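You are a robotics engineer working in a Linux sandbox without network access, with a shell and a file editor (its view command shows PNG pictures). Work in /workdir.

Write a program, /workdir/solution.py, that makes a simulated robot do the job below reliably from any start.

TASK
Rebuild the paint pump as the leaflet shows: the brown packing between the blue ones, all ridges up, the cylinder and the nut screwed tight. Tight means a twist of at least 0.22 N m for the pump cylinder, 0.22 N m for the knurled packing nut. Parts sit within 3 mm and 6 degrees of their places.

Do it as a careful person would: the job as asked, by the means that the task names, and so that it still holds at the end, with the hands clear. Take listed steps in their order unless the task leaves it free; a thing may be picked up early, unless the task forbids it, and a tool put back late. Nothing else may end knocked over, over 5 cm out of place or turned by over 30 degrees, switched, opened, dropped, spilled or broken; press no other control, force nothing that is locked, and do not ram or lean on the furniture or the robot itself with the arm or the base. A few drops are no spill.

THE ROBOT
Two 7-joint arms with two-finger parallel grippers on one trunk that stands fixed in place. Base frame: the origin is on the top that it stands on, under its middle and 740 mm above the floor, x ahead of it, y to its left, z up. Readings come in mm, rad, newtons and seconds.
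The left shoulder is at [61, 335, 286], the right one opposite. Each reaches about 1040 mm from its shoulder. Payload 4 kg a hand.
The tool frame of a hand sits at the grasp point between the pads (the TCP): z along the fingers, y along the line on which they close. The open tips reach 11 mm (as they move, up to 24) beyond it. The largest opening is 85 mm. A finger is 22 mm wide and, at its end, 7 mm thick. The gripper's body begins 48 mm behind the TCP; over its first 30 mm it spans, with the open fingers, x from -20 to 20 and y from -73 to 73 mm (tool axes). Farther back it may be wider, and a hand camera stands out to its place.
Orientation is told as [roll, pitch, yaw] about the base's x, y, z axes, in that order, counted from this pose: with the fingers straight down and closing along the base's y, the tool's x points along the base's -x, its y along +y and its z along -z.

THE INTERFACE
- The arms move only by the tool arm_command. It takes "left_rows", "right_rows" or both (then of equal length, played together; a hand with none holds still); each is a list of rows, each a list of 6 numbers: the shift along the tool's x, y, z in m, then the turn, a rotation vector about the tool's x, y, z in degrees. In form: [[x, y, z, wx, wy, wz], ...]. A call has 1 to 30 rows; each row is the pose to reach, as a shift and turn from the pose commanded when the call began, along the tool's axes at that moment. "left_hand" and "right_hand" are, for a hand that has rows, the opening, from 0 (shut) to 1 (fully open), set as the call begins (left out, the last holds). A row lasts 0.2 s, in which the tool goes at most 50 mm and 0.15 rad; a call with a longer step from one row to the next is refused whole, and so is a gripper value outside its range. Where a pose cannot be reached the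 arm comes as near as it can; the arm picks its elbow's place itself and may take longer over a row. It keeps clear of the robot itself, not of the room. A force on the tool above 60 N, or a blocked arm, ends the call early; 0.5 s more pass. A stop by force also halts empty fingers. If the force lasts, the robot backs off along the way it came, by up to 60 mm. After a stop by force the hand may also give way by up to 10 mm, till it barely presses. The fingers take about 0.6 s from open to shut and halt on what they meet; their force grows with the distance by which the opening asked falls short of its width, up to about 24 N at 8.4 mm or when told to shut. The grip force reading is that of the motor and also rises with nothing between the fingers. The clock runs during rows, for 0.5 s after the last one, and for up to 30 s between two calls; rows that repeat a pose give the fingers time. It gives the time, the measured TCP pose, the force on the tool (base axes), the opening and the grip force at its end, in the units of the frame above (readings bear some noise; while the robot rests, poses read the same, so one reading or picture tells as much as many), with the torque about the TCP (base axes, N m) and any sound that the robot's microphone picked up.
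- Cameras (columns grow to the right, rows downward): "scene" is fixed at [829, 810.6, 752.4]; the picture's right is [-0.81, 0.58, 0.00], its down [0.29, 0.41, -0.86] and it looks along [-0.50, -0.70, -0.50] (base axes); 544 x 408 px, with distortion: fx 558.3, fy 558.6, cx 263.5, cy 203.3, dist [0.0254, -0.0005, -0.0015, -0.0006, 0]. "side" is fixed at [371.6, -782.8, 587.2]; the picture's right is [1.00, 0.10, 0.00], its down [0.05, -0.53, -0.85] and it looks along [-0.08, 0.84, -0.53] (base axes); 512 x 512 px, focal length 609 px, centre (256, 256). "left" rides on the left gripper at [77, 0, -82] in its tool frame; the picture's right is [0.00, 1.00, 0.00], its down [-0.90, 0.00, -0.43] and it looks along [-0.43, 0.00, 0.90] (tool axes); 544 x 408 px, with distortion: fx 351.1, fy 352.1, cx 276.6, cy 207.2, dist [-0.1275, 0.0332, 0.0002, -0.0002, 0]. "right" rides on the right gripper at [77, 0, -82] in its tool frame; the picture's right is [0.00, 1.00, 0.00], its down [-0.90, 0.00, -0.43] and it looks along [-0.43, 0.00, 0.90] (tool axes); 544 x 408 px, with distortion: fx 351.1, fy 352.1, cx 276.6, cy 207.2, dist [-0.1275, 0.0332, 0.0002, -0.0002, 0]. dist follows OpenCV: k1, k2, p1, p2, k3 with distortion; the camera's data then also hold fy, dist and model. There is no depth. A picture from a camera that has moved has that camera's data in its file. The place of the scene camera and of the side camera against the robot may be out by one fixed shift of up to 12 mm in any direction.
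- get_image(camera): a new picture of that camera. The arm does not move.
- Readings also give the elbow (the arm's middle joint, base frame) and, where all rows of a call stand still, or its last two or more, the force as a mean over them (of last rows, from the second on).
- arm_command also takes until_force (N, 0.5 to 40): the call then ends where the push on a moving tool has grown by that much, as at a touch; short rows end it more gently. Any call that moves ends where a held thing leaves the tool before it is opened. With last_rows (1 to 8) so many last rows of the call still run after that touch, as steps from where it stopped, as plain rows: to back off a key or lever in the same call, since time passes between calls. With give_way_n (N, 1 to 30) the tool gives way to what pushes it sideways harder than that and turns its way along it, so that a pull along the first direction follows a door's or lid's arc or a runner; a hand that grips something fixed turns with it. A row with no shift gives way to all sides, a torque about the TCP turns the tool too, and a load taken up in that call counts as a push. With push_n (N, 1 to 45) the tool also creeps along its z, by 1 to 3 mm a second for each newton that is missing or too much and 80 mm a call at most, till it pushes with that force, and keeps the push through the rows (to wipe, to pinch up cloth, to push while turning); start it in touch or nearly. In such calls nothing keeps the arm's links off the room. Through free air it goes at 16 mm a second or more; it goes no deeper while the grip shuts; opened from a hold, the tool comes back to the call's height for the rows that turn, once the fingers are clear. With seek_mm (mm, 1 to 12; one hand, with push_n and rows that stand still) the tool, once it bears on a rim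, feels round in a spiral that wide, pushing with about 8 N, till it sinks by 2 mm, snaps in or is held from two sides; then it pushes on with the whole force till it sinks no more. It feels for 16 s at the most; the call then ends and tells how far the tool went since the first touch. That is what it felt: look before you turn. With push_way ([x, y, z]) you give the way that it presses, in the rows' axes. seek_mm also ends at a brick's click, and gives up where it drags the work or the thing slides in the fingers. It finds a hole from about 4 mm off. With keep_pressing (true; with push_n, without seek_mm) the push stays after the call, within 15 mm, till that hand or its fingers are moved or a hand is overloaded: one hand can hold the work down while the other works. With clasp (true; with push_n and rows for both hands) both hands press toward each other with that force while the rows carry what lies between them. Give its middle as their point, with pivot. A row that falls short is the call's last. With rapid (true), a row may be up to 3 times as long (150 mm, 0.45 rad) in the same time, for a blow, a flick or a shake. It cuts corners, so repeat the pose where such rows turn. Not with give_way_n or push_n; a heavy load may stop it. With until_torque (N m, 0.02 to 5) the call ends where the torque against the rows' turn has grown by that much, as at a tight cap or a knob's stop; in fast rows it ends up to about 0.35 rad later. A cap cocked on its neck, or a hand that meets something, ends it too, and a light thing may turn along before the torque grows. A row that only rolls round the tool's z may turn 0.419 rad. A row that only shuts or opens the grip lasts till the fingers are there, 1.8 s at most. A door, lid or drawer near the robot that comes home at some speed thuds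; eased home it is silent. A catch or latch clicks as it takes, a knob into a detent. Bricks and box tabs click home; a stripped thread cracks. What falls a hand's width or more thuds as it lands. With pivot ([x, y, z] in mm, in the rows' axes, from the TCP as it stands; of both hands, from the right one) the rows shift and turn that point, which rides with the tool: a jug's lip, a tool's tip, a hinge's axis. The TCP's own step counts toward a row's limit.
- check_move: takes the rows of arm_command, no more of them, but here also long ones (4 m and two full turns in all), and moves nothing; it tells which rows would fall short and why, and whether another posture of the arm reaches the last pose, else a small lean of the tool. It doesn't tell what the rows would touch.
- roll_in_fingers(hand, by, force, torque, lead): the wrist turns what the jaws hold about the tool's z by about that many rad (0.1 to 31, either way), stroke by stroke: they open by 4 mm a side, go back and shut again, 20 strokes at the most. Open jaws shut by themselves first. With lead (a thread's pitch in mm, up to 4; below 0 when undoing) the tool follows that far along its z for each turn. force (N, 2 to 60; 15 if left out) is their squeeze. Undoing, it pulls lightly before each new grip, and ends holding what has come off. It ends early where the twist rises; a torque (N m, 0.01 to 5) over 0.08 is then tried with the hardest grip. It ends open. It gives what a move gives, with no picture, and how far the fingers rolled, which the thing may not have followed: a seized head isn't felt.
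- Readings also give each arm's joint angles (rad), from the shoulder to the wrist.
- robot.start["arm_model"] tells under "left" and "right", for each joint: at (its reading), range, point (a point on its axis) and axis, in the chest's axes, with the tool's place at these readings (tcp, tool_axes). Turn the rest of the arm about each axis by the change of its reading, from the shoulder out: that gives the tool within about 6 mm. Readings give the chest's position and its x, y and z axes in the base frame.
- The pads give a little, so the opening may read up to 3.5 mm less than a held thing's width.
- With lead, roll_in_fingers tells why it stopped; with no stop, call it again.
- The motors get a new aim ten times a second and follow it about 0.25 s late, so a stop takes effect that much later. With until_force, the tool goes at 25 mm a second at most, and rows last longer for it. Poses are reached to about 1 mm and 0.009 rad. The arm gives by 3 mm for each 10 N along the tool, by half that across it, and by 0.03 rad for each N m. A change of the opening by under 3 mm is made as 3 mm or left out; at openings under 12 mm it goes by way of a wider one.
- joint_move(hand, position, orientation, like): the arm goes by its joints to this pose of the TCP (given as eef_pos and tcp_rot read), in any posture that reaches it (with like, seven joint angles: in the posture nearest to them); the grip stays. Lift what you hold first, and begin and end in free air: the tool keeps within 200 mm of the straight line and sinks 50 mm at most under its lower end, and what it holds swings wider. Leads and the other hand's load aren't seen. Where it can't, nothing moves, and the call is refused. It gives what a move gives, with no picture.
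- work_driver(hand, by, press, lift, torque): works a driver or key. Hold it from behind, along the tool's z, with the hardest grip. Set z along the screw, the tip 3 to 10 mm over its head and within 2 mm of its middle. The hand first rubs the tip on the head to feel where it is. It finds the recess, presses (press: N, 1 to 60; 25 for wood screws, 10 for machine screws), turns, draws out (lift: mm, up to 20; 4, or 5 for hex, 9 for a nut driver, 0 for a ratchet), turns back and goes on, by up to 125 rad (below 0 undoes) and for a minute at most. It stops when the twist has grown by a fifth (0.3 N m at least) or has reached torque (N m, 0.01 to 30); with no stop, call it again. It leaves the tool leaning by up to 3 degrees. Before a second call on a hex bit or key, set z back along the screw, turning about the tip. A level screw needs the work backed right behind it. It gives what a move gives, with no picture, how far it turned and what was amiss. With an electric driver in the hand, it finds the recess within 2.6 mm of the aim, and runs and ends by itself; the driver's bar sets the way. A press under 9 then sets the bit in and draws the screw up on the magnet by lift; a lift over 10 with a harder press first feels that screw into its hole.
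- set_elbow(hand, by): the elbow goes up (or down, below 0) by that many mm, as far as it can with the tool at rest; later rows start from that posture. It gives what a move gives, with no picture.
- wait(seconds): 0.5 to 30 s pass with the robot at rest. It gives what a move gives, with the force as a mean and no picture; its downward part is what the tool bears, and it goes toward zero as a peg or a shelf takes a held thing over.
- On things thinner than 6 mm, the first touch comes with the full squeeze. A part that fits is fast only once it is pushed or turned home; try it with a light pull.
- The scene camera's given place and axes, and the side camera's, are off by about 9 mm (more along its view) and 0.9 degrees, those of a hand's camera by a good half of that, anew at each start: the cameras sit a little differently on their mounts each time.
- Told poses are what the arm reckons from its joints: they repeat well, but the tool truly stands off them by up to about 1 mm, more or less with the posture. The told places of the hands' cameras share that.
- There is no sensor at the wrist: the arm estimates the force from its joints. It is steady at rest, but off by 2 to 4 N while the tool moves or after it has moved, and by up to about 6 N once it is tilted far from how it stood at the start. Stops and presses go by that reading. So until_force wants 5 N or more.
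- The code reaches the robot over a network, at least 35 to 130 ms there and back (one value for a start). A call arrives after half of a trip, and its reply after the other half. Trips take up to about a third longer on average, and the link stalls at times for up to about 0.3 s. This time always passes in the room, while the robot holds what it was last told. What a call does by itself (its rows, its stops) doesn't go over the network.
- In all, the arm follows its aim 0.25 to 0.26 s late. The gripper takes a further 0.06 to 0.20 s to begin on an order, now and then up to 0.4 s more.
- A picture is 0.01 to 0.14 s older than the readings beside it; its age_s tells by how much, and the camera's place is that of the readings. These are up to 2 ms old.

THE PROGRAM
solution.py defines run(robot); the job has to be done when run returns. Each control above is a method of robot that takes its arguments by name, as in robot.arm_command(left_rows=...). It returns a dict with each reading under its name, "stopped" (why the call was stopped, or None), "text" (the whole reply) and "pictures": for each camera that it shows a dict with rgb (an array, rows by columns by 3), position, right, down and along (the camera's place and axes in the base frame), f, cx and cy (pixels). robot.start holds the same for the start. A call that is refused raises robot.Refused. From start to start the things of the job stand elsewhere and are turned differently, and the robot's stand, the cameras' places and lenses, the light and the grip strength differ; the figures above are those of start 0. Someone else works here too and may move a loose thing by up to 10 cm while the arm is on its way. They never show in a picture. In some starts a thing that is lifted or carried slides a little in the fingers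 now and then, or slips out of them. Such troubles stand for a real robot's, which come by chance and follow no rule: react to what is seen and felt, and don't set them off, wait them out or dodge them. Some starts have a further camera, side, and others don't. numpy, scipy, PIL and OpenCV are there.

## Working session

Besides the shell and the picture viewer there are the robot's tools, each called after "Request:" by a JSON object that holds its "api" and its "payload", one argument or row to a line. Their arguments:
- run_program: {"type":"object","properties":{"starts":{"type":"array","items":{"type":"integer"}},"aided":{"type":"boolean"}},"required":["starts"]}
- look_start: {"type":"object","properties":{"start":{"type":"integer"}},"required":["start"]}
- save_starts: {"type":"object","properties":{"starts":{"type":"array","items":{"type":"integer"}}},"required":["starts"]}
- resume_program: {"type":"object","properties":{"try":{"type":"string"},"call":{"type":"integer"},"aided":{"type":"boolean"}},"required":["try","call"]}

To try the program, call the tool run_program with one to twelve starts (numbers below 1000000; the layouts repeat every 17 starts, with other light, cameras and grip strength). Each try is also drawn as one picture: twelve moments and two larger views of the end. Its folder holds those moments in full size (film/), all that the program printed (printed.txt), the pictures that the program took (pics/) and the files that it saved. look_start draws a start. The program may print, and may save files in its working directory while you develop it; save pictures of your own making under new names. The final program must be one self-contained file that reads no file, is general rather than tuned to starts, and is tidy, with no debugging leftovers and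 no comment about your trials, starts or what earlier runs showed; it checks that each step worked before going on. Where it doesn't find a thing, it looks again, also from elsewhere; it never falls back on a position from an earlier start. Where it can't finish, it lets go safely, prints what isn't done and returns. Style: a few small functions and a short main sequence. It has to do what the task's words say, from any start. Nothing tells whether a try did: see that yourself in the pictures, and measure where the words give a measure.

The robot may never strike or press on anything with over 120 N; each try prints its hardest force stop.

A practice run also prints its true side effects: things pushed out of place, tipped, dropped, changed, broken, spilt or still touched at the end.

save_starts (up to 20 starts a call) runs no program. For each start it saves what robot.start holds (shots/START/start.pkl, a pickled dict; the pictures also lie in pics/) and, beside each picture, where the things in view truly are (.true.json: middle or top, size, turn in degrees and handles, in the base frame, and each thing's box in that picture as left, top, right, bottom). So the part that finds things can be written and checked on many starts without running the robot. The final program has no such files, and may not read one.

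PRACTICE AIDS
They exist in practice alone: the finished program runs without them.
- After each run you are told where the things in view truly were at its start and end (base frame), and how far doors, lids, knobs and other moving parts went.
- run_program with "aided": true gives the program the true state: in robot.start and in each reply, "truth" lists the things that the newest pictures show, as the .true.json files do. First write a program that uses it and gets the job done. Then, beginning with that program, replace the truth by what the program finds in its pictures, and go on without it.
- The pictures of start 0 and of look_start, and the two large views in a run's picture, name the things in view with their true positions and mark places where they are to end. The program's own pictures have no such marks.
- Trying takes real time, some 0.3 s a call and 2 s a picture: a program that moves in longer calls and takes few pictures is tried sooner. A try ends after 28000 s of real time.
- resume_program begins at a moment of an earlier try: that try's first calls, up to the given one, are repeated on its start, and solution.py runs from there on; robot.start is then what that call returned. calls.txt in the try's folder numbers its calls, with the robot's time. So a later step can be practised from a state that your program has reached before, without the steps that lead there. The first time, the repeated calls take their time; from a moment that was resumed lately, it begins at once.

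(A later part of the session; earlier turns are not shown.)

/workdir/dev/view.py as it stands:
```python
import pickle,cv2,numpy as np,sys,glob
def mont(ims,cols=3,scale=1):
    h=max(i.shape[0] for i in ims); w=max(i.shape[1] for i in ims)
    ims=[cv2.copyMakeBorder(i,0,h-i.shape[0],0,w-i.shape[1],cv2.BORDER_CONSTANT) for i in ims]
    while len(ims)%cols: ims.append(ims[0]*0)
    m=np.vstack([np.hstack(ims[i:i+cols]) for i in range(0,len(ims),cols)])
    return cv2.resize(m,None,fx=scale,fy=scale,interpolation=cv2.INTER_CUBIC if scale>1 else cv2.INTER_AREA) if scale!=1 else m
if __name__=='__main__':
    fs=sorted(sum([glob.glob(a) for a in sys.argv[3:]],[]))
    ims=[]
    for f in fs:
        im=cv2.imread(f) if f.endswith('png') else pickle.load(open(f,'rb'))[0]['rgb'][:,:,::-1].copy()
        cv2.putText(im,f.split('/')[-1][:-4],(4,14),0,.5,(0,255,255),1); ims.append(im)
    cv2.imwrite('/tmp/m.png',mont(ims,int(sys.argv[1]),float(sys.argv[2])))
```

```bash
cd /workdir && cat dev/src/f_cell.py dev/src/g_survey.py
```

```text
# ---------------------------------------------------------------- the robot at its bench

class Arm:
    def __init__(self, cell, hand):
        self.cell, self.hand = cell, hand
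        self.aim = self.tcp, self.axes  # the pose last commanded
        self.mount = np.zeros(6)  # the error of the camera's mount
        self.pump = None  # the pump's axis as this arm's own camera and joints tell it
        self.load = NO_LOAD

    def reading(self, name):
        return np.array(self.cell.state[f"{self.hand}_{name}"], float)

    tcp = property(lambda self: self.reading("eef_pos"))
    joints = property(lambda self: self.reading("joint angles"))
    width = property(lambda self: float(self.reading("gripper_width")))
    axes = property(lambda self: Rotation.from_euler("xyz", self.reading("tcp_rot")).as_matrix() @ DOWN)
    other = property(lambda self: self.cell.arms["left" if self.hand == "right" else "right"])

    def call(self, control, **arguments):
        reply = self.cell.state = getattr(self.cell.robot, control)(**arguments)
        if self.width < self.load.width - 5:
            self.load, self.aim = NO_LOAD, (self.tcp, self.axes)
            raise Lost(f"the part slipped out of the {self.hand} hand")
        return reply

    def space(self, width=None, load=None, without=(), alone=False):
        spheres = [self.cell.obstacles(without)] + ([] if alone else [arm_beads(self.other.hand, self.other.joints)])
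        return Space(self.hand, np.vstack(spheres), self.cell.vise, self.cell.back, width or self.width, load or self.load)

    def stances(self, space, way, leans=(0.0,), sides=SIDES):
        """The stances for the poses that way gives for the hand's axes, the easiest first."""
        return ranked(space.stance(way(hand_axes(side, lean)), self.joints) for lean in leans for side in sides)

    def travel(self, stances):
        """Go by the joints, round all that is in the way, to the first stance that can be reached."""
        for stance in stances[:4]:
            for _ in range(3):
                start = self.joints
                for route in islice(self.space().routes(start, stance.joints), 4):
                    if all(self.swing(q, *skeleton(self.hand, q)[2:]) for q in route[:-1]) and \
                            self.swing(stance.joints, stance.tcp, stance.axes):
                        return stance
                    if length(self.joints - start) > 0.05:
                        break
                if length(self.joints - start) <= 0.05:
                    break
        raise NoWay(f"the {self.hand} arm finds no clear way")

    def swing(self, joints, tcp, axes):
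        try:
            self.call("joint_move", hand=self.hand, position=tcp.tolist(), like=joints.tolist(),
                           orientation=Rotation.from_matrix(axes @ DOWN).as_euler("xyz").tolist())
        except self.cell.robot.Refused:
            return False
        there = length(self.tcp - tcp) < 4
        self.aim = (tcp, axes) if there else (self.tcp, self.axes)
        return there

    def through(self, poses, opening=None, **options):
        """Play poses, one to a row; tells whether the call ran to its end."""
        tcp, axes = self.aim
        options[f"{self.hand}_rows"] = [
            [*(p - tcp) @ axes / 1000, *Rotation.from_matrix(axes.T @ a).as_rotvec(degrees=True)] for p, a in poses]
        if opening is not None:
            options[f"{self.hand}_hand"] = float(np.clip(opening / 85, 0, 1))
        stopped = self.call("arm_command", **options)["stopped"]
        there = not stopped and length(self.tcp - poses[-1][0]) < 2.5
        self.aim = poses[-1] if there else (self.tcp, self.axes)
        return not stopped

    def move(self, tcp, axes=None, step=30.0, hold=1, **options):
        """Go in a straight line, step mm a row, and rest for hold rows."""
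        here, now = self.aim
        turn = np.zeros(3) if axes is None else Rotation.from_matrix(axes @ now.T).as_rotvec()
        n = min(int(max(length(tcp - here) / step, length(turn) / 0.13)) + 1, 30 - hold)
        shares = np.minimum(np.arange(1, n + hold + 1) / n, 1)
        return self.through([(here + s * (tcp - here), turned(s * turn) @ now) for s in shares], **options)

    def settle(self, tcp, within=0.6, **options):
        """Move, and correct what is left in plan."""
        if not self.move(tcp, **options):
            return False
        for _ in range(4):
            if apart(self.tcp, tcp) < within:
                break
            self.move(self.aim[0] + 0.7 * (tcp - self.tcp))
        return True

    def grip(self, opening, rows=3):
        self.through([self.aim] * rows, opening)

    def look(self):
        """A picture from the hand, with the fingers masked out."""
        view = View(self.cell.robot.get_image(camera=self.hand)["pictures"][self.hand])
        view.tcp, view.tool_axes = self.tcp, view.told[1] @ CAMERA_AXES.T
        view.told = view.tcp + view.tool_axes @ CAMERA, view.told[1]
        view.remount(self.mount)
        half, tip = self.width / 2, tip_reach(self.width)
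        for side, (x, inner, outer, low, high) in product((-1, 1), (
                (11, half, half + 7, tip - 38, tip), (7, half + 5, half + 18, tip - 38, tip - 8), (20, half + 1, 75, -60, tip - 38))):
            corners = np.array(list(product((-x, x), (side * inner, side * outer), (low, high))))
            pixels = view.project(view.tcp + corners @ view.tool_axes.T)
            cv2.fillConvexPoly(view.free, cv2.convexHull(np.round(pixels).astype(np.int32)), 0)
        view.free = cv2.erode(view.free, np.ones((5, 5), np.uint8))
        return view

    def viewpoints(self, point, distance, leans=(0.0, -0.22, -CAMERA_TILT), sides=SIDES, off=(0, 0)):
        """Stances with the camera at a distance from a point, which shows off its middle by off."""
        sight = CAMERA + distance * unit(CAMERA_AXES @ [*off, 1])
        return self.stances(self.space(), lambda axes: [(point - axes @ sight, axes)], leans, sides)

    def park(self):
        """Stand out of the other arm's way to the work that is left."""
        def nearness(tcp):
            return sum((max(room - min(apart(tcp, p) for p in places), 0) / 40) ** 2 for places, room in (
                ([self.cell.vise, *self.cell.loose.values()], 340), ([SHOULDER[self.other.hand]], 760)))

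        if nearness(self.tcp) > 0.5:
            space, stances = self.space(), []
            for radius, side in product((280, 380, 480), np.linspace(-1.5, 1.5, 11)):
                tcp = at(SHOULDER[self.hand] + radius * toward(side), 320)
                stances += self.stances(space, lambda axes: [(tcp, axes)], sides=side + np.array([-1.3, 0, 1.3]))[:1]
            self.travel(ranked(s._replace(cost=s.cost + nearness(s.tcp)) for s in stances))


class Cell:
    """The robot, and what it knows of the bench."""

    def __init__(self, robot):
        self.robot, self.state = robot, robot.start
        self.arms = {hand: Arm(self, hand) for hand in SHOULDER}
        self.vise, self.back = np.zeros(3), np.zeros(3)  # the housing's place, and the way to the wall
        self.leaflet = np.zeros((0, 4))
        self.loose = {}  # the feet of the parts that are still to fit
        self.top = HOUSING.height  # of the pump so far
        self.busy = None  # the arm that worked last

    def obstacles(self, without=()):
        spheres = [TRUNK, self.leaflet]
        if HOUSING not in without:
            along = np.cross(UP, self.back)
            spheres += [beads(self.vise + 20 * UP, at(self.vise, min(self.top, 146) - 14), 26),
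                        beads(at(self.vise, 40), at(self.vise, self.top - 6), 9)]
            spheres += [beads(at(self.vise + d * self.back - w * along, z), at(self.vise + d * self.back + w * along, z), r)
                        for d, w, z, r in ((-52, 62, 2, 11), (52, 62, 2, 11), (-32, 38, 18, 17), (32, 38, 18, 17))]
        for part, foot in self.loose.items():
            if part not in without:
                radius, height = part.shape.radius, part.shape.height
                spheres.append(beads(foot + (height - 0.8 * radius) * UP, foot, radius))
        return np.vstack(spheres)


# ---------------------------------------------------------------- finding things

def is_teal(colours):
    red, green, blue = np.moveaxis(colours, -1, 0)
    return (green > 1.3 * red) & (blue > 1.1 * red) & (green > blue)


def vise_guess(view):
    """The place of the largest teal patch in a picture."""
    count, _, stats, middles = cv2.connectedComponentsWithStats(is_teal(view.blurred).astype(np.uint8))
    return at(view.on_level(middles[1 + stats[1:, cv2.CC_STAT_AREA].argmax()], 12), 0) if count > 1 else None


def plate_bearing(view, vise):
    """The bearing of the short sides of the vise's plate, which stands square to the bench."""
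    def share(side, margin):
        steps = np.linspace(-1, 1, 21)[:, None]
        deep, long = (57 + margin) * toward(side), (70 + margin) * toward(side + np.pi / 2)
        rim = np.vstack([steps * deep + long, steps * deep - long, steps * long + deep, steps * long - deep])
        return is_teal(view.colours(at(vise, 8) + rim)).mean()

    return max(circle(360)[:180], key=lambda side: sum(share(side, -m) - share(side, m) for m in (2, 4, 7)))


def calibrate(arm):
    """Look at the empty housing from several sides to learn how the camera sits and where the pump is."""
    def stances(side, distance, turn, off):
        return arm.viewpoints(at(foot, 45), distance, (0.0, 0.15), [side + turn], off)

    tour = ((300, 0, (0, 0)), (260, -0.9, (0.4, -0.3)), (185, -0.9, (-0.3, -0.1)),
            (260, 0.9, (-0.4, -0.3)), (185, 0.9, (0.35, -0.1)), (180, 0, (0, 0)))
    foot, views, edges = arm.cell.vise, [], []
    side = min(SIDES, key=lambda side: sum(min([s.cost for s in stances(side, *stop)] + [20]) for stop in tour))
    for stop in tour:
        with suppress(NoWay):
            arm.travel(stances(side, *stop))
            view = arm.look()
            fix = locate(view, HOUSING, foot, 15 if views else 35, rise=16 if len(views) < 2 else 4)
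            if fix.score > 0.5:
                views.append(view)
                edges.append(view.edges_near(HOUSING, fix.foot, fix.axes, 2))
                arm.mount, foot, misfit = solve_mount(views, edges, arm.mount, foot)
            note('cal', fix.foot, round(fix.score, 2), arm.mount[:3], np.degrees(arm.mount[3:]), foot, views and round(misfit, 3))
    if len(views) < 4 or misfit > 0.6:
        raise Trouble(f"the {arm.hand} camera can't make out the housing")
    arm.mount, arm.pump, _ = solve_mount(views, [v.edges_near(HOUSING, foot, np.eye(3), 1.5) for v in views], arm.mount, foot)
    note('calibrated', arm.hand, arm.mount[:3], np.degrees(arm.mount[3:]), arm.pump, _)
    return views


def leaflet_edge(views, vise, facing):
    """The best fit of the leaflet's front edge, white behind dark, across a bearing: score, middle, bearing."""
    depths, offsets = np.arange(110, 320, 3.0), np.arange(-450, 451, 10.0)
    points = vise + depths[:, None, None] * toward(facing) + offsets[:, None] * toward(facing + np.pi / 2)
    votes = []
    for view in views:
        light = view.colours(points).min(axis=2)
        step = np.log(np.maximum(light[3:-1], light[4:]) / np.maximum(light[:-4], light[1:-3]))
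        votes.append(np.nan_to_num(np.clip(step, 0, 0.6) - 0.2))
    score = cv2.blur(np.sum(votes, axis=0).clip(-0.2, 0.4), (43, 1))
    row, column = np.unravel_index(score.argmax(), score.shape)
    return score[row, column], points[row + 2, column], facing


def circles(view, shape, level, middle, reach, count=10):
    """The places near middle where a picture shows a circle like the top of a shape whose foot is at level."""
    radius, height = shape.edges[0]
    steps = np.arange(-reach - radius, reach + radius, 1.2)
    points = at(middle, level + height) + steps[:, None, None] * LEFT + steps[:, None] * AHEAD
    pixels = view.project(points).astype(np.float32)
    plan = cv2.remap(view.smooth, pixels[..., 0], pixels[..., 1], cv2.INTER_LINEAR)
    slope = cv2.Sobel(plan, -1, 1, 0, scale=0.125) + 1j * cv2.Sobel(plan, -1, 0, 1, scale=0.125)
    turn = (slope ** 2).sum(axis=2) / ((np.abs(slope) ** 2).sum(axis=2) + 16) * view.shows(pixels)
    n = int(radius / 1.2) + 3
    offset = 1.2 * (np.arange(-n, n + 1) + 1j * np.arange(-n, n + 1)[:, None])
    kernel = np.exp(2j * np.angle(offset) - (np.abs(offset) - radius) ** 2)
    score = cv2.filter2D(turn.real.copy(), -1, kernel.real) + cv2.filter2D(turn.imag.copy(), -1, kernel.imag)
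    peaks = np.argwhere((score == cv2.dilate(score, np.ones((9, 9)))) & (score > 0.15 * np.abs(kernel).sum()))
    return [at(points[i, j], level) for i, j in sorted(peaks, key=lambda peak: -score[tuple(peak)])[:count]]


def likeness(view, part, foot):
    """How well the colour round a part's top agrees with its own, from 0 to 1. Glare pales it."""
    radius, height = part.shape.edges[0]
    colours = np.log(view.colours(foot + height * UP + (radius - 2.5) * toward(circle(32))))
    tints, tint = -np.diff(colours[~np.isnan(colours[:, 0])]), np.array(part.tint)
    nearest = np.clip(tints @ tint / (tint @ tint), 0.25 if part.tint == GOLD else 0.6, 1.5)[:, None] * tint
    return float(np.exp(-(length(tints - nearest) / 0.2) ** 2).sum() / max(len(tints), 12))


def sightings(views, part, level, vise, middle, reach):
    """The places near middle where the views may show a part, as rows of x, y, z and score, the best first."""
    found = [np.zeros(4)]
    for foot in (foot for view in views for foot in circles(view, part.shape, level, middle, reach)):
        if apart(foot, vise) > 55 and all(apart(foot, other) > 2 for other in found):
            scores = [view.match(part.shape, foot, 2)[0] * (0.3 + 0.7 * min(1.3 * likeness(view, part, foot), 1))
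                      for view in views if view.shows(view.project(foot + part.shape.height * UP))]
            found.append(np.r_[foot, np.mean(sorted(scores + [0.3, 0])[-2:])])
    return np.array(sorted(found, key=lambda row: -row[3]))


def match_board(board, seen):
    """Lay a board's pattern over the sightings of its parts; gives their mean score and each part's foot."""
    best, clear = (0, {}), [part for part in board if part in seen]
    for anchor in clear:
        for x, y, _, _ in seen[anchor][:3]:
            feet = {part: [x, y, part.laid] + spin(UP, circle(720)) @ at(np.subtract(place, board[anchor]), 0)
                    for part, place in board.items()}
            score = np.mean([(seen[part][:, 3] * np.exp(-(length(feet[part][:, None] - seen[part][:, :3]) / 5) ** 2)).max(axis=1)
                             for part in clear], axis=0)
            if score.max() > best[0]:
                best = score.max(), {part: feet[part][score.argmax()] for part in board}
    return best


def glance(arm, point, distance, sides=SIDES):
    """A view of a point, in a list that is empty if the arm can't get there."""
    with suppress(NoWay):
        arm.travel(arm.viewpoints(point, distance, sides=sides))
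        return [arm.look()]
    return []


def find_vise(cell):
    """Find the housing; gives the arm that saw it, its view and the bearing of the plate."""
    for camera in ("scene", "side", "left", "right"):
        guess = vise_guess(View(cell.robot.start["pictures"][camera])) if camera in cell.robot.start["pictures"] else None
        if guess is not None:
            arm = min(cell.arms.values(), key=lambda arm: apart(SHOULDER[arm.hand], guess) + apart(arm.tcp, guess))
            cell.vise = guess
            for view in glance(arm, guess, 430):
                fix = locate(view, HOUSING, guess, 70, rise=12)
                note('vise', guess, fix.foot, fix.score)
                if fix.score > 0.55:
                    cell.vise = at(fix.foot, 0)
                    return arm, view, plate_bearing(view, fix.foot)
    raise Trouble("the vise is not to be seen")


def find_leaflet(cell, views, plate):
    """The leaflet stands between the vise and the wall; both are to be kept clear of."""
    fits = [leaflet_edge(views, cell.vise, plate + half + turn) for half in (0, np.pi) for turn in np.linspace(-0.4, 0.4, 41)]
    score, middle, facing = max(fits, key=lambda fit: fit[0])
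    note('leaflet', score, middle, np.degrees(facing), np.degrees(plate))
    if score > 0.15:
        cell.back = toward(plate) * np.sign(np.cos(facing - plate))
        half, slope = 215 * toward(facing + np.pi / 2), 0.58 * toward(facing) + UP
        cell.leaflet = np.vstack([beads(middle - half + z * slope, middle + half + z * slope, 16) + [*12 * toward(facing), 0]
                                  for z in np.arange(0, 266, 26.0)])
    return score > 0.15


def find_parts(cell, views):
    """The ball and the rod are too faint from afar; they are found by their board."""
    seen = {part: sightings(views, part, part.laid, cell.vise, cell.vise, 420) for part in PARTS if part not in (BALL, ROD)}
    fits = [match_board(board, seen) for board in BOARDS] + [(seen[p][0, 3], {p: seen[p][0, :3]}) for p in (CYLINDER, NUT)]
    note('parts', [round(f[0], 2) for f in fits], {p.name[-8:]: f.round() for _, feet in fits for p, f in feet.items()})
    for score, feet in fits:
        if score > (0.45 if len(feet) > 1 else 0.6):
            cell.loose.update(feet)
    return len(cell.loose) == len(PARTS)


def survey(cell):
    """Find the vise, the leaflet and the parts, and calibrate both hands' cameras."""
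    def look_round(found):
        for turn, reach in product((0, 0.7, -0.7), (230, -230)):
            if found():
                return
            for either in (arm, arm.other) if turn and cell.back.any() else (arm,):
                if cell.back.any():
                    either.other.park()
                views.extend(glance(either, cell.vise + reach * toward(plate + np.pi / 2 + turn), 400))
        if not found():
            raise Trouble("not all things of the job are to be seen")

    arm, view, plate = find_vise(cell)
    views = [view]
    look_round(lambda: len(views) > 2 and find_leaflet(cell, views, plate))
    arm.other.park()
    views += calibrate(arm)[:4]
    cell.vise, cell.busy = arm.pump, arm
    for view in views:
        view.remount(arm.mount)
    find_leaflet(cell, views, plate)
    look_round(lambda: find_parts(cell, views))
    arm.park()
    calibrate(arm.other)
    cell.busy = arm.other
```

```bash
cd /workdir && cat dev/src/h_job.py; cat dev/log.py dev/ed.py dev/dv.py dev/tplan.py
```

```text
# ---------------------------------------------------------------- picking and placing

LEANS = (0.0, -0.12, 0.12, -0.24, 0.24, 0.36, -0.36)
FEELING = np.vstack([np.zeros((2, 3)), 1.1 * toward(circle(6)), 2.2 * toward(circle(8))])  # offsets to try
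THREADED = {CYLINDER: 9, NUT: 7}  # strokes to run them down
STROKE, PITCH, TORQUE = 2.8, 2, 0.28


def opening_for(part):
    return part.width + 13


def held_foot(part, axes, foot):
    """Where a part's foot is to lie in the tool's frame; the fingertips keep clear of what it stands on."""
    floor = 9 - foot[2] if foot[2] > 14 else 0
    tips = max(part.grip, floor + 1.3 + 11 * abs(axes[2, 0]))
    return tip_reach(part.width) * UP - tips * axes[2]


def load_of(part, axes, held):
    radius, height = part.shape.radius, part.shape.height
    inset = min(0.6 * radius, height / 2)
    return Load(held + inset * axes[2], held + (height - inset) * axes[2], radius, part.width)


def pick_way(part, foot, axes):
    """Poses from well over a part down to the grasp."""
    grasp = foot - axes @ held_foot(part, axes, foot)
    close = grasp + max(25, part.shape.height - part.grip + 20) * UP
    return [(close - share * 85 * axes[:, 2], axes) for share in (1, 0.66, 0.33, 0)] + [(grasp, axes)]


def place_way(part, pump, held, axes):
    """Poses from over the pump down to where a part is let go."""
    return [(at(pump, z) - axes @ held, axes) for z in (part.rim + 35, part.let_go)]


def plans(cell, part):
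    """The ways to take a part so that it can be fitted, best first, as an arm and its stances over the part."""
    foot, found = cell.loose[part], []
    for lean, arm in product(LEANS, cell.arms.values()):
        held = held_foot(part, hand_axes(0, lean), foot)
        load = load_of(part, hand_axes(0, lean), held)
        picks = arm.stances(arm.space(opening_for(part), load, [part], alone=True),
                            lambda axes: pick_way(part, foot, axes), [lean])
        places = picks and arm.stances(arm.space(opening_for(part), load, [part, HOUSING], alone=True),
                                       lambda axes: place_way(part, cell.vise, held, axes), [lean])
        if places:
            found.append((16 * abs(lean) + (arm is not cell.busy) + picks[0].cost + places[0].cost, arm, picks))
    return [plan[1:] for plan in sorted(found, key=lambda plan: plan[0])]


def spot(arm, part, foot, reach):
    """Look for a part close to where it is taken to be; gives its foot."""
    view = arm.look()
    fix = locate(view, part.shape, foot, reach)
    note('spot', part.name, fix.foot, (fix.foot - foot).round(1), round(fix.score, 2), round(likeness(view, part, fix.foot), 2))
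    if fix.score < 0.45:
        raise Lost(f"the {part.name} is not where it was")
    return fix.foot


def approach(cell, part):
    """Bring the hand that suits best over a part; gives its arm."""
    for arm, stances in plans(cell, part)[:4]:
        with suppress(NoWay):
            arm.other.park()
            cell.busy = arm
            arm.grip(opening_for(part))
            arm.travel(stances)
            return arm
    raise Trouble(f"no hand can take the {part.name} where it lies")


def pick(arm, part):
    """Take a part and lift it; gives the place of its foot in the tool's frame."""
    cell, axes = arm.cell, arm.aim[1]
    foot = spot(arm, part, cell.loose[part], 12)
    arm.move(pick_way(part, foot, axes)[-2][0])
    foot = cell.loose[part] = spot(arm, part, foot, 3)
    (hover, _), *_, (close, _), (grasp, _) = pick_way(part, foot, axes)
    arrived = arm.settle(grasp, step=5, until_force=9)
    held = (foot - arm.tcp) @ arm.axes * [1, 0, 1]
    if arrived:
        arm.grip(0, rows=4)
    if not arrived or abs(arm.width + 0.5 - part.width) > 2.5:
        arm.grip(opening_for(part))
        arm.move(close)
        raise Lost(f"the fingers missed the {part.name}")
    arm.load = load_of(part, axes, held)
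    in_hand(arm, part, held)
    arm.move(close, step=6, hold=0)
    arm.move(hover)
    in_hand(arm, part, held)
    del cell.loose[part]
    return held


def in_hand(arm, part, held):
    view = arm.look()
    fix = locate(view, part.shape, view.tcp + view.tool_axes @ held, 3, rise=2, lean=0.05)
    note('inhand', part.name, held, (fix.foot - view.tcp) @ view.tool_axes - held, np.degrees(fix.axes[:2, 2]).round(1), round(fix.score, 2))


def place(arm, part, held):
    """Lower a part into the pump, feeling for the way in, and let it go."""
    space, lean = arm.space(opening_for(part), without=[HOUSING]), -np.arcsin(arm.aim[1][2, 0])
    axes = arm.travel(arm.stances(space, lambda axes: place_way(part, arm.pump, held, axes), [lean])).axes
    in_hand(arm, part, held)
    for offset in FEELING:
        over = at(arm.pump + offset, part.rim + 3) - axes @ held
        arm.settle(over, step=15)
        arm.move(over - (part.rim + 3 - part.let_go) * UP, step=2.5, until_force=6)
        foot = arm.tcp + axes @ held
        note('lowered', part.name, foot - at(arm.pump, 0), offset)
        if foot[2] < part.past:
            break
        arm.move(at(arm.aim[0], over[2]), step=10, hold=0)
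    else:
        raise Trouble(f"the {part.name} does not go in")
    arm.load = NO_LOAD
    arm.grip(part.width + 9)
    arm.move(at(arm.aim[0], max(part.rim, part.let_go + part.shape.height) + 50), step=20)
    arm.cell.top = max(arm.cell.top, part.let_go + part.shape.height if part in THREADED else part.home + part.shape.height)


def stroke(arm, opening):
    """Grip, turn clockwise while following the thread down, let go and turn back."""
    tcp, axes = arm.aim
    turns = [axes @ spin(UP, angle) for angle in np.linspace(0, STROKE, 8)]
    arm.through([(tcp, axes)] * 3 + [(tcp - UP, a) for a in turns + turns[-1:]], 0)
    arm.through([(tcp - UP, turns[-1])] * 2 + [(tcp, a) for a in turns[::-1]], opening)


def screw(arm, part):
    """Run a part down its thread and tighten it."""
    def way(axes):
        return [(tcp + 70 * UP, axes)] + [(tcp, axes @ spin(UP, angle)) for angle in np.linspace(0, STROKE, 8)]

    tcp = at(arm.pump, part.home + part.grip + tip_reach(part.width))
    arm.grip(opening_for(part))
    axes = arm.travel(arm.stances(arm.space(without=[HOUSING]), way)).axes
    arm.settle(tcp, step=20)
    for strokes in (THREADED[part], 2, 2, 4):
        for _ in range(strokes):
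            stroke(arm, opening_for(part))
        arm.move(arm.aim[0], axes @ spin(UP, STROKE / 2 - 0.4))
        reply = arm.call("roll_in_fingers", hand=arm.hand, by=0.5, force=30, lead=PITCH, torque=TORQUE)
        arm.aim = arm.tcp, arm.axes
        arm.settle(tcp, axes=axes, opening=opening_for(part))
        if "rose to the torque" in reply["text"]:
            break
    else:
        raise Trouble(f"the {part.name} does not come tight")
    arm.move(tcp + 70 * UP)


def inspect(arm, part):
    home = at(arm.pump, part.home)
    for view in glance(arm, home + part.shape.height * UP, 190 if part.home < 70 and part is not CYLINDER else 210):
        fix = locate(view, part.shape, home, 3)
        note('inspect', part.name, fix.foot - home, round(fix.score, 2), round(likeness(view, part, home), 2))


def fit(cell, part):
    arm = approach(cell, part)
    place(arm, part, pick(arm, part))
    if part in THREADED:
        screw(arm, part)
    inspect(arm, part)


def run(robot):
    cell = Cell(robot)
    survey(cell)
    for part in PARTS:
        fit(cell, part)
    cell.busy.park()
    print("The pump is rebuilt.")


import pickle as _pickle, time as _time, traceback as _tb
np.set_printoptions(precision=2, suppress=True, linewidth=220)
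_LOG = open('log.txt', 'w', buffering=1)
def note(*a): print('   #', *a, file=_LOG)
class _Logged:
    def __init__(s, r):
        s.r, s.start, s.Refused, s.n, s.k, s.t0, s.state, s.h, s.truth = r, r.start, r.Refused, 0, 0, _time.time(), r.start, 'left', r.start.get('truth')
        _pickle.dump(dict(r.start), open('start.pkl', 'wb'))
    def get_image(s, camera):
        r = s.r.get_image(camera=camera); s.n += 1; s.k += 1; s.truth = r.get('truth')
        m = {h: a.mount for h, a in _CELL[0].arms.items()}
        _pickle.dump((r['pictures'][camera], {k: v for k, v in r.items() if k != 'pictures'}, {k: v for k, v in s.state.items() if k != 'pictures'}, m), open(f'p{s.n:03d}_{camera}_.pkl', 'wb'))
        print(f'{s.k:4d} picture', s.n, camera, file=_LOG); return r
    def __getattr__(s, name):
        def f(**k):
            try: r = getattr(s.r, name)(**k)
            except s.Refused as e:
                print('     REFUSED', name, str(e)[:300], {a: np.round(b, 2).tolist() for a, b in k.items() if a in ('position', 'orientation', 'like')}, file=_LOG); raise
            s.state = r; s.k += 1
            h = s.h = k.get('hand') or ('left' if 'left_rows' in k else 'right' if 'right_rows' in k else s.h)
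            extra = [l for l in r['text'].split('\n') if l.strip() and not l.startswith(('left_', 'right_', 'chest', 'clock', 'left joints allow', 'right joints allow'))]
            like = ['like', np.round(np.array(k['like']) - r[h + '_joint angles'], 1).tolist()] if 'like' in k and np.abs(np.array(k['like']) - r[h + '_joint angles']).max() > .15 else []
            print(f"{s.k:4d} {_time.time()-s.t0:5.0f} {r['clock']:6.1f} {name[:5]} {h[0]}", r[h+'_eef_pos'], np.round(r[h+'_tcp_rot'],2).tolist(), 'w', r[h+'_gripper_width'], r[h+'_finger_force'], 'F', r[h+'_force'], 'q', np.round(r[h+'_joint angles'], 1).tolist(), *like, *[e[:330] for e in extra], file=_LOG)
            return r
        return f
_CELL = []
_init = Cell.__init__
def _cinit(self, robot):
    _CELL.append(self); _init(self, robot)
Cell.__init__ = _cinit
_run = run
def run(robot):
    try: _run(_Logged(robot))
    except Exception: print(_tb.format_exc()[-900:]); note(_tb.format_exc())
def sub(f,*pairs):
    p='/workdir/dev/src/'+f; s=open(p).read()
    for a,b in zip(pairs[::2],pairs[1::2]):
        assert s.count(a)==1,(f,a,s.count(a)); s=s.replace(a,b)
    open(p,'w').write(s)
def cut(f,a,b,new):
    p='/workdir/dev/src/'+f; s=open(p).read(); i=s.index(a); j=s.index(b,i+1) if b else len(s)
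    open(p,'w').write(s[:i]+new+s[j:])
import sys,glob,pickle,json; sys.path.insert(0,'/workdir'); sys.path.insert(0,'/workdir/dev')
import types
S=types.ModuleType('S'); exec(''.join(open(f).read() for f in sorted(glob.glob('/workdir/dev/src/[a-h]_*.py'))),S.__dict__); S.note=lambda *a:print('   #',*a)
globals().update({k:v for k,v in S.__dict__.items() if not k.startswith('__')})
from view import mont
np.set_printoptions(precision=2,suppress=True,linewidth=200)
def rundir(run): return glob.glob(f'/workdir/runs/{run:03d}_*')[0]
def load(run,k,mount=None):
    f=glob.glob(f'{rundir(run)}/p{k:03d}_*.pkl')[0]; p,r,s,m=pickle.load(open(f,'rb')); h=f.split('_')[-2]
    if h not in SHOULDER: return View(p)
    class R:
        def get_image(self,camera): return {'pictures':{camera:p}}
    class C: state=s; robot=R()
    a=Arm(C(),h); a.mount=m[h] if mount is None else mount[h] if isinstance(mount,dict) else mount
    v=a.look(); v.truth=r.get('truth'); v.hand=h; v.mounts=m; v.state=s; return v
def show(v,items,centre,half=40,sc=4,gamma=1):
    u,w=np.round(v.project(centre)).astype(int)
    im=cv2.getRectSubPix(v.rgb[:,:,::-1].copy(),(2*half+1,2*half+1),(float(u),float(w)))
    im=cv2.resize(im,None,fx=sc,fy=sc,interpolation=cv2.INTER_CUBIC)
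    if gamma!=1: im=((im/255.)**gamma*255).astype(np.uint8)
    for sh,fx in items:
        _,px,_=v.trace(sh,fx[0],fx[1]); px=px[v.shows(px)]
        for q in (px-[u-half,w-half]+.5)*sc-.5: cv2.circle(im,tuple(np.round(q).astype(int).tolist()),1,(255,0,255),-1)
    return im
def use(run,s):
    import dv; dv.rundir=lambda r=0:f'/workdir/runs/{run:03d}_start{s}'
def notes(run,s,key):
    """(picture number, note line) for notes containing key"""
    n=0; out=[]
    for l in open(f'/workdir/runs/{run:03d}_start{s}/log.txt'):
        w=l.split()
        if len(w)>2 and w[1]=='picture': n=int(w[2])
        elif l.startswith('   #') and key in l: out.append((n,l[5:].strip()))
    return out
import sys,time; sys.path.insert(0,'/workdir'); sys.path.insert(0,'/workdir/dev')
from solution import *
from lay import *
np.set_printoptions(precision=2,suppress=True,linewidth=200)
B=[3,4,5,7,9,11]
HY={0:-69.5,1:0,2:-75,6:25,8:-65,10:-65,12:-10,13:35,14:-5,15:-65,16:-75}
VB={3:(120,-150,-35),4:(113,-141,-40),5:(170,-85,-75),7:(90,-155,-45),9:(170,-115,-45),11:(110,-125,-72)}
NAMES=dict(zip(PARTS,['valve seat','valve ball','ball guide','black seal','pump cylinder','piston rod','green gland','blue1','brown packing','blue2','brass gland','knurled packing nut']))
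Z=dict(zip(PARTS,[19,18,9,19,0,9,19,19,19,19,19,0]))
class Fake:
    Refused=KeyError
    def __init__(s,st): s.start=dict(st); s.s=s.start; s.n=0; s.log=[]; s.path=0
    def joint_move(s,hand,position,like,orientation):
        s.path+=np.abs(np.array(like)-s.s[hand+'_joint angles']).max()
        s.s={**s.s,hand+'_eef_pos':position,hand+'_joint angles':like,hand+'_tcp_rot':orientation}; s.n+=1; s.log.append(like); return s.s
def leaflet(c,yaw,back):
    al=toward(yaw); b=np.cross(UP,al); b*=np.sign(b@back)
    return np.vstack([beads(at(c+b*(-96+z*.58+12)-al*205,z),at(c+b*(-96+z*.58+12)+al*205,z),16) for z in np.arange(0,266,26.)])
def world(s):
    d=truth(s); r=Fake(start(s)); c=Cell(r)
    c.vise=np.array([292,-315,0.]) if s in B else np.array([116,HY[s],0.]); c.back=toward(np.pi/4) if s in B else -AHEAD
    lf=d.get('leaflet',{'centre':[-181,c.vise[1],0],'yaw':90}); c.leaflet=leaflet(np.array(lf['centre'],float),np.radians(lf['yaw']),c.back)
    for p in PARTS:
        if NAMES[p] in d: c.loose[p]=at(d[NAMES[p]]['centre'],Z[p])
    return r,c
if __name__=='__main__':
  for s in map(int,sys.argv[1:]):
    r,c=world(s); last=None; print('start',s,[p.name for p in PARTS if p not in c.loose]); t=time.time()
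    for arm in (c.arms['right'],c.arms['left']):
        arm.other.park() if arm.hand=='left' else 0; n=r.n
        st=arm.stances(arm.space(),lambda ax:[(at(c.vise,200),ax)],(0,-.2,.2)); r.log=[]; st=arm.travel(st); c.busy=arm
    for p in PARTS:
        if p not in c.loose: continue
        try:
            arm,sts=plans(c,p)[0]; n=r.n; out=''
            if arm is not c.busy:
                arm.other.park(); out+=f' park {arm.other.tcp.round()} n{r.n-n}'; n=r.n
            c.busy=arm; r.s[arm.hand+'_gripper_width']=opening_for(p)
            st=arm.travel(sts); n1=r.n-n; n=r.n; foot=c.loose.pop(p); held=held_foot(p,st.axes,foot); arm.load=load_of(p,st.axes,held); lean=np.arcsin(-st.axes[2,0])
            r.s[arm.hand+'_gripper_width']=p.width
            s2=arm.travel(arm.stances(arm.space(opening_for(p),without=[HOUSING]),lambda ax:place_way(p,c.vise,held,ax),[lean])); arm.load=NO_LOAD
            c.top=max(c.top,p.home+p.shape.height)
            s3=arm.space().stance([(s2.tcp+40*UP,s2.axes)],arm.joints)
            if s3.cost<np.inf: arm.swing(s3.joints,s3.tcp,s3.axes); r.n-=1
            if st.cost+s2.cost>4.5 or st is not sts[0] or n1>2 or r.n-n>2 or abs(lean)>.01: print(f'  {p.name[-10:]:10s} {arm.hand[0]} lean {lean:.2f} pick {st.cost:.1f} n{n1}',st.joints.round(1),f'place {s2.cost:.1f} n{r.n-n}',s2.joints.round(1),out)
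        except Trouble as e: print('  !!',p.name,e); c.loose.pop(p,0)
    print('  time',round(time.time()-t),'path',round(r.path))
```

```bash
cd /workdir && ls runs | tail -8; cut -c1-260 runs/025_start10/log.txt | tail -22; echo; cut -c1-220 runs/025_start3/log.txt | tail -12; ls runs/025_start5 | head -20
```

```text
024_start0
024_start10
024_start3
024_start5
025_start0
025_start10
025_start3
025_start5
 174   746  363.7 arm_c l [187.9, -338.2, 248.4] [0.0, 0.12, 1.57] w 26.0 0.0 F [-0.6, -1.5, 1.6] q [1.4, 0.9, 0.2, 0.6, -0.2, 1.5, 0.3] left hand out of reach, approached as far as the arm can: row 1 (row 1: the arm would meet the other arm; short by 4.0 mm a
 175   747  364.5 arm_c l [187.8, -338.2, 248.5] [0.0, 0.12, 1.57] w 26.0 0.1 F [-0.7, -1.4, 1.6] q [1.4, 0.9, 0.2, 0.6, -0.2, 1.5, 0.3] left hand out of reach, approached as far as the arm can: row 1 (row 1: the arm would meet the other arm; short by 28.0 mm 
 176   748  365.2 arm_c l [187.9, -338.2, 248.5] [0.0, 0.12, 1.57] w 26.0 0.1 F [-0.7, -1.6, 1.7] q [1.4, 0.9, 0.2, 0.6, -0.2, 1.5, 0.3] left hand out of reach, approached as far as the arm can: row 1 (row 1: the arm would meet the other arm; short by 28.0 mm 
 177   749  366.0 arm_c l [187.9, -338.2, 248.5] [0.0, 0.12, 1.57] w 26.0 0.1 F [-0.7, -1.5, 1.6] q [1.4, 0.9, 0.2, 0.6, -0.2, 1.5, 0.3] left hand out of reach, approached as far as the arm can: row 1 (row 1: the arm would meet the other arm; short by 28.0 mm 
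 178   751  366.8 arm_c l [187.8, -338.2, 248.5] [0.0, 0.12, 1.57] w 26.0 0.1 F [-0.7, -1.5, 1.6] q [1.4, 0.9, 0.2, 0.6, -0.2, 1.5, 0.3] left hand out of reach, approached as far as the arm can: row 1 (row 1: the arm would meet the other arm; short by 28.0 mm 
 179   753  368.6 arm_c l [187.9, -338.2, 248.5] [0.0, 0.12, 1.57] w 0.0 15.7 F [-0.7, -1.5, 1.6] q [1.4, 0.9, 0.2, 0.6, -0.2, 1.5, 0.3]
 180   756  370.1 arm_c l [187.9, -338.2, 248.5] [0.0, 0.12, 1.57] w 26.9 0.1 F [-0.7, -1.6, 1.6] q [1.4, 0.9, 0.2, 0.6, -0.2, 1.5, 0.3]
 181   757  370.9 arm_c l [187.9, -338.2, 248.5] [0.0, 0.12, 1.57] w 26.9 0.1 F [-0.7, -1.6, 1.6] q [1.4, 0.9, 0.2, 0.6, -0.2, 1.5, 0.3] left hand out of reach, approached as far as the arm can: row 1 (row 1: the arm would meet the other arm; short by 25.0 mm 
   # Traceback (most recent call last):
  File "solution.py", line 1087, in run
    try: _run(_Logged(robot))
         ~~~~^^^^^^^^^^^^^^^^
  File "solution.py", line 1050, in run
    fit(cell, part)
    ~~~^^^^^^^^^^^^
  File "solution.py", line 1040, in fit
    place(arm, part, pick(arm, part))
                     ~~~~^^^^^^^^^^^
  File "solution.py", line 962, in pick
    raise Lost(f"the fingers missed the {part.name}")
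<run_path>.Lost: the fingers missed the piston rod


    try: _run(_Logged(robot))
         ~~~~^^^^^^^^^^^^^^^^
  File "solution.py", line 1050, in run
    fit(cell, part)
    ~~~^^^^^^^^^^^^
  File "solution.py", line 1040, in fit
    place(arm, part, pick(arm, part))
    ~~~~~^^^^^^^^^^^^^^^^^^^^^^^^^^^^
  File "solution.py", line 993, in place
    raise Trouble(f"the {part.name} does not go in")
<run_path>.Trouble: the valve seat does not go in

calls.txt
film
film.png
log.txt
p001_right_.pkl
p002_right_.pkl
p003_right_.pkl
p004_right_.pkl
p005_right_.pkl
p006_right_.pkl
p007_right_.pkl
p008_right_.pkl
p009_left_.pkl
p010_left_.pkl
p011_left_.pkl
p012_left_.pkl
p013_left_.pkl
p014_left_.pkl
p015_left_.pkl
p016_left_.pkl
```

```bash
cd /workdir && grep '#' runs/025_start5/log.txt | cut -c1-170 | sed -n '18,140p'
```

```text
   # spot valve seat [ 144.53 -196.08   19.  ] [ 0.2  0.1 -0. ] 0.76 0.8
   # inhand valve seat [-0.37  0.   25.7 ] [-0.63  0.5   1.74] [-0.9  0.9] 0.74
   # inhand valve seat [-0.37  0.   25.7 ] [-0.84  0.53  1.9 ] [-0.  -0.2] 0.8
   # inhand valve seat [-0.37  0.   25.7 ] [-1.45  0.45  2.82] [0.6 1. ] 0.82
   # lowered valve seat [-0.05 -0.7  52.7 ] [0. 0. 0.]
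   # inspect valve seat [-1.17 -1.54  0.  ] 0.66 0.82
   # spot valve ball [ 119.59 -130.95   18.  ] [-1. -0. -0.] 0.56 0.96
   # spot valve ball [ 120.05 -131.     18.  ] [ 0.5 -0.1 -0. ] 0.63 0.94
   # inhand valve ball [-0.07  0.   28.  ] [4.91 0.53 0.11] [-0.4 -0.3] 0.59
   # inhand valve ball [-0.07  0.   28.  ] [ 4.4   0.33 -1.8 ] [-0.2  0.1] 0.52
   # inhand valve ball [-0.07  0.   28.  ] [ 4.5   0.3  -0.17] [ 0.3 -0.4] 0.66
   # lowered valve ball [-0.02  0.17 50.8 ] [0. 0. 0.]
   # inspect valve ball [ 0.32 -0.79 -0.  ] 0.81 0.92
   # spot ball guide [ 95.82 -64.48   9.  ] [ 0.3  1.1 -0. ] 0.71 0.97
   # spot ball guide [ 96.46 -64.48   9.  ] [ 0.6 -0.  -0. ] 0.73 0.86
   # inhand ball guide [-0.16  0.   37.4 ] [-1.42  0.68  2.39] [-0.5 -0.3] 0.7
   # inhand ball guide [-0.16  0.   37.4 ] [-1.57  0.65  2.44] [-0.2 -0.2] 0.72
   # inhand ball guide [-0.16  0.   37.4 ] [-1.21  0.55  2.  ] [-0.4 -0.2] 0.73
   # lowered ball guide [-0.57 -0.04 44.4 ] [0. 0. 0.]
   # inspect ball guide [-1.05 -0.71 -0.  ] 0.8 0.99
   # spot black seal [ 199.42 -149.11   19.  ] [-0.8 -0.5  0. ] 0.94 0.99
   # spot black seal [ 199.33 -148.95   19.  ] [-0.1  0.2 -0. ] 0.94 0.98
   # inhand black seal [ 0.4  0.  21.1] [-0.53  0.46  0.31] [-0.4  0.3] 0.91
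   # inhand black seal [ 0.4  0.  21.1] [-0.56  0.46  0.34] [-0.3  0.4] 0.82
   # inhand black seal [ 0.4  0.  21.1] [-0.85  0.5   0.7 ] [-0.6  0.5] 0.79
   # lowered black seal [ 0.25 -0.2  39.  ] [0. 0. 0.]
   # inspect black seal [ 0.09 -0.19 -0.  ] 0.94 0.97
   # spot pump cylinder [ 340.17 -180.26    0.  ] [-1.3 -1.4  0. ] 0.81 0.97
   # spot pump cylinder [ 340.14 -180.13    0.  ] [-0.   0.1  0. ] 0.76 0.94
   # inhand pump cylinder [ 0.19  0.   90.  ] [ 0.38 -0.08 -0.56] [-0.2 -0.1] 0.76
   # inhand pump cylinder [ 0.19  0.   90.  ] [ 0.32 -0.03 -0.61] [-0.1  0. ] 0.66
   # inhand pump cylinder [ 0.19  0.   90.  ] [ 0.33 -0.1  -0.61] [-0.4  0.2] 0.74
   # lowered pump cylinder [ 0.    0.07 48.7 ] [0. 0. 0.]
   # inspect pump cylinder [-0.06 -0.36  0.  ] 0.75 0.93
   # spot piston rod [170.11 -64.85   9.  ] [ 0.3 -1.   0. ] 0.59 0.35
   # spot piston rod [170.22 -64.88   9.  ] [ 0.1 -0.   0. ] 0.63 0.37
   # inhand piston rod [  0.29  -0.   119.  ] [-2.03 -1.33 -1.21] [0.  1.4] 0.42
   # inhand piston rod [  0.29  -0.   119.  ] [-2.7  -2.36 -1.8 ] [0.1 2.1] 0.39
   # inhand piston rod [  0.29  -0.   119.  ] [ 0.86 -4.8  -3.25] [ 2.6 -0.6] 0.42
   # lowered piston rod [ 0.06 -0.08 72.4 ] [0. 0. 0.]
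   # inspect piston rod [-0.53 -0.13  0.  ] 0.41 0.85
   # spot green gland [ 405.74 -595.76   19.  ] [-1.   0.3 -0. ] 0.81 0.78
   # spot green gland [ 405.38 -595.78   19.  ] [-0.4 -0.   0. ] 0.84 0.79
   # inhand green gland [-0.22  0.   21.3 ] [ 1.1  -0.07 -1.53] [-0.3  0. ] 0.85
   # inhand green gland [-0.22  0.   21.3 ] [ 0.86 -0.2  -1.17] [-0.4 -1.5] 0.83
   # inhand green gland [-0.22  0.   21.3 ] [ 0.96 -0.04 -1.21] [-0.4 -0.8] 0.86
   # lowered green gland [ -0.28   0.26 153.3 ] [0. 0. 0.]
   # inspect green gland [-2.    2.12 -0.  ] 0.76 0.41
   # spot lower blue packing [ 340.44 -463.34   19.  ] [ 0.1  0.8 -0. ] 0.89 0.83
   # spot lower blue packing [ 339.69 -463.48   19.  ] [-0.7 -0.1  0. ] 0.9 0.9
   # inhand lower blue packing [ 0.09  0.   21.4 ] [ 1.25 -0.07 -1.81] [-0.8 -0.3] 0.89
   # inhand lower blue packing [ 0.09  0.   21.4 ] [ 0.91 -0.17 -1.46] [ 0.3 -1.3] 0.84
   # inhand lower blue packing [ 0.09  0.   21.4 ] [ 0.91  0.01 -1.59] [0.7 1. ] 0.88
   # lowered lower blue packing [ -0.12  -0.17 152.8 ] [0. 0. 0.]
   # inspect lower blue packing [ 0.71 -1.29 -0.  ] 0.74 0.47
   # spot brown packing [ 352.4 -558.6   19. ] [-1.1  0.2 -0. ] 0.79 0.98
   # spot brown packing [ 352.38 -558.49   19.  ] [-0.   0.1  0. ] 0.83 0.99
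   # inhand brown packing [-0.16 -0.   21.3 ] [ 1.39 -0.02 -2.68] [-1.   0.5] 0.81
   # inhand brown packing [-0.16 -0.   21.3 ] [ 0.8  -0.03 -1.94] [-0.1  0.7] 0.86
   # inhand brown packing [-0.16 -0.   21.3 ] [ 0.98 -0.05 -2.12] [-0.3 -0. ] 0.85
   # lowered brown packing [  0.08   0.02 153.3 ] [0. 0. 0.]
   # inspect brown packing [-1.29 -3.19  0.  ] 0.54 0.53
   # spot upper blue packing [ 393.29 -500.87   19.  ] [-0.3  0.5 -0. ] 0.9 0.82
   # spot upper blue packing [ 393.09 -500.86   19.  ] [-0.2  0.   0. ] 0.9 0.89
   # inhand upper blue packing [-0.11  0.   21.5 ] [ 1.09 -0.07 -1.8 ] [-0.5 -0.3] 0.89
   # inhand upper blue packing [-0.11  0.   21.5 ] [ 0.1  -0.12 -0.69] [ 1.4 -0.6] 0.87
   # inhand upper blue packing [-0.11  0.   21.5 ] [ 0.63 -0.07 -1.47] [1.2 0.4] 0.89
   # lowered upper blue packing [  0.02   0.02 152.9 ] [0. 0. 0.]
   # inspect upper blue packing [-0.84 -0.23  0.  ] 0.58 0.78
   # spot brass gland [ 446.73 -538.56   19.  ] [-0.1  0.1  0. ] 0.84 0.73
   # spot brass gland [ 446.25 -538.51   19.  ] [-0.5  0.   0. ] 0.87 0.84
   # inhand brass gland [ 0.12 -0.   22.2 ] [-0.1  -0.07 -0.1 ] [1.  0.7] 0.92
   # inhand brass gland [ 0.12 -0.   22.2 ] [-1.2  -0.06  1.15] [2.2 1. ] 0.89
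   # inhand brass gland [ 0.12 -0.   22.2 ] [-0.65 -0.11  0.43] [1.4 1.2] 0.95
   # lowered brass gland [  0.12   0.33 152.7 ] [0. 0. 0.]
   # inspect brass gland [-0.18 -0.01  0.  ] 0.67 0.8
   # spot packing nut [ 444.35 -285.53   -0.  ] [ 0.8  1.2 -0. ] 0.86 0.83
   # spot packing nut [ 443.89 -285.81   -0.  ] [-0.5 -0.3 -0. ] 0.87 0.74
   # inhand packing nut [ 0.49  0.   27.6 ] [-0.35 -0.06 -0.24] [0.8 0.6] 0.81
   # inhand packing nut [ 0.49  0.   27.6 ] [ 0.04 -0.16 -0.71] [-0.8 -0.8] 0.79
   # inhand packing nut [ 0.49  0.   27.6 ] [-0.24 -0.18 -0.37] [-0.6 -0.6] 0.79
   # lowered packing nut [ -0.36  -0.28 142.8 ] [0. 0. 0.]
   # inspect packing nut [ 0.01 -0.67 -0.  ] 0.75 0.85
```

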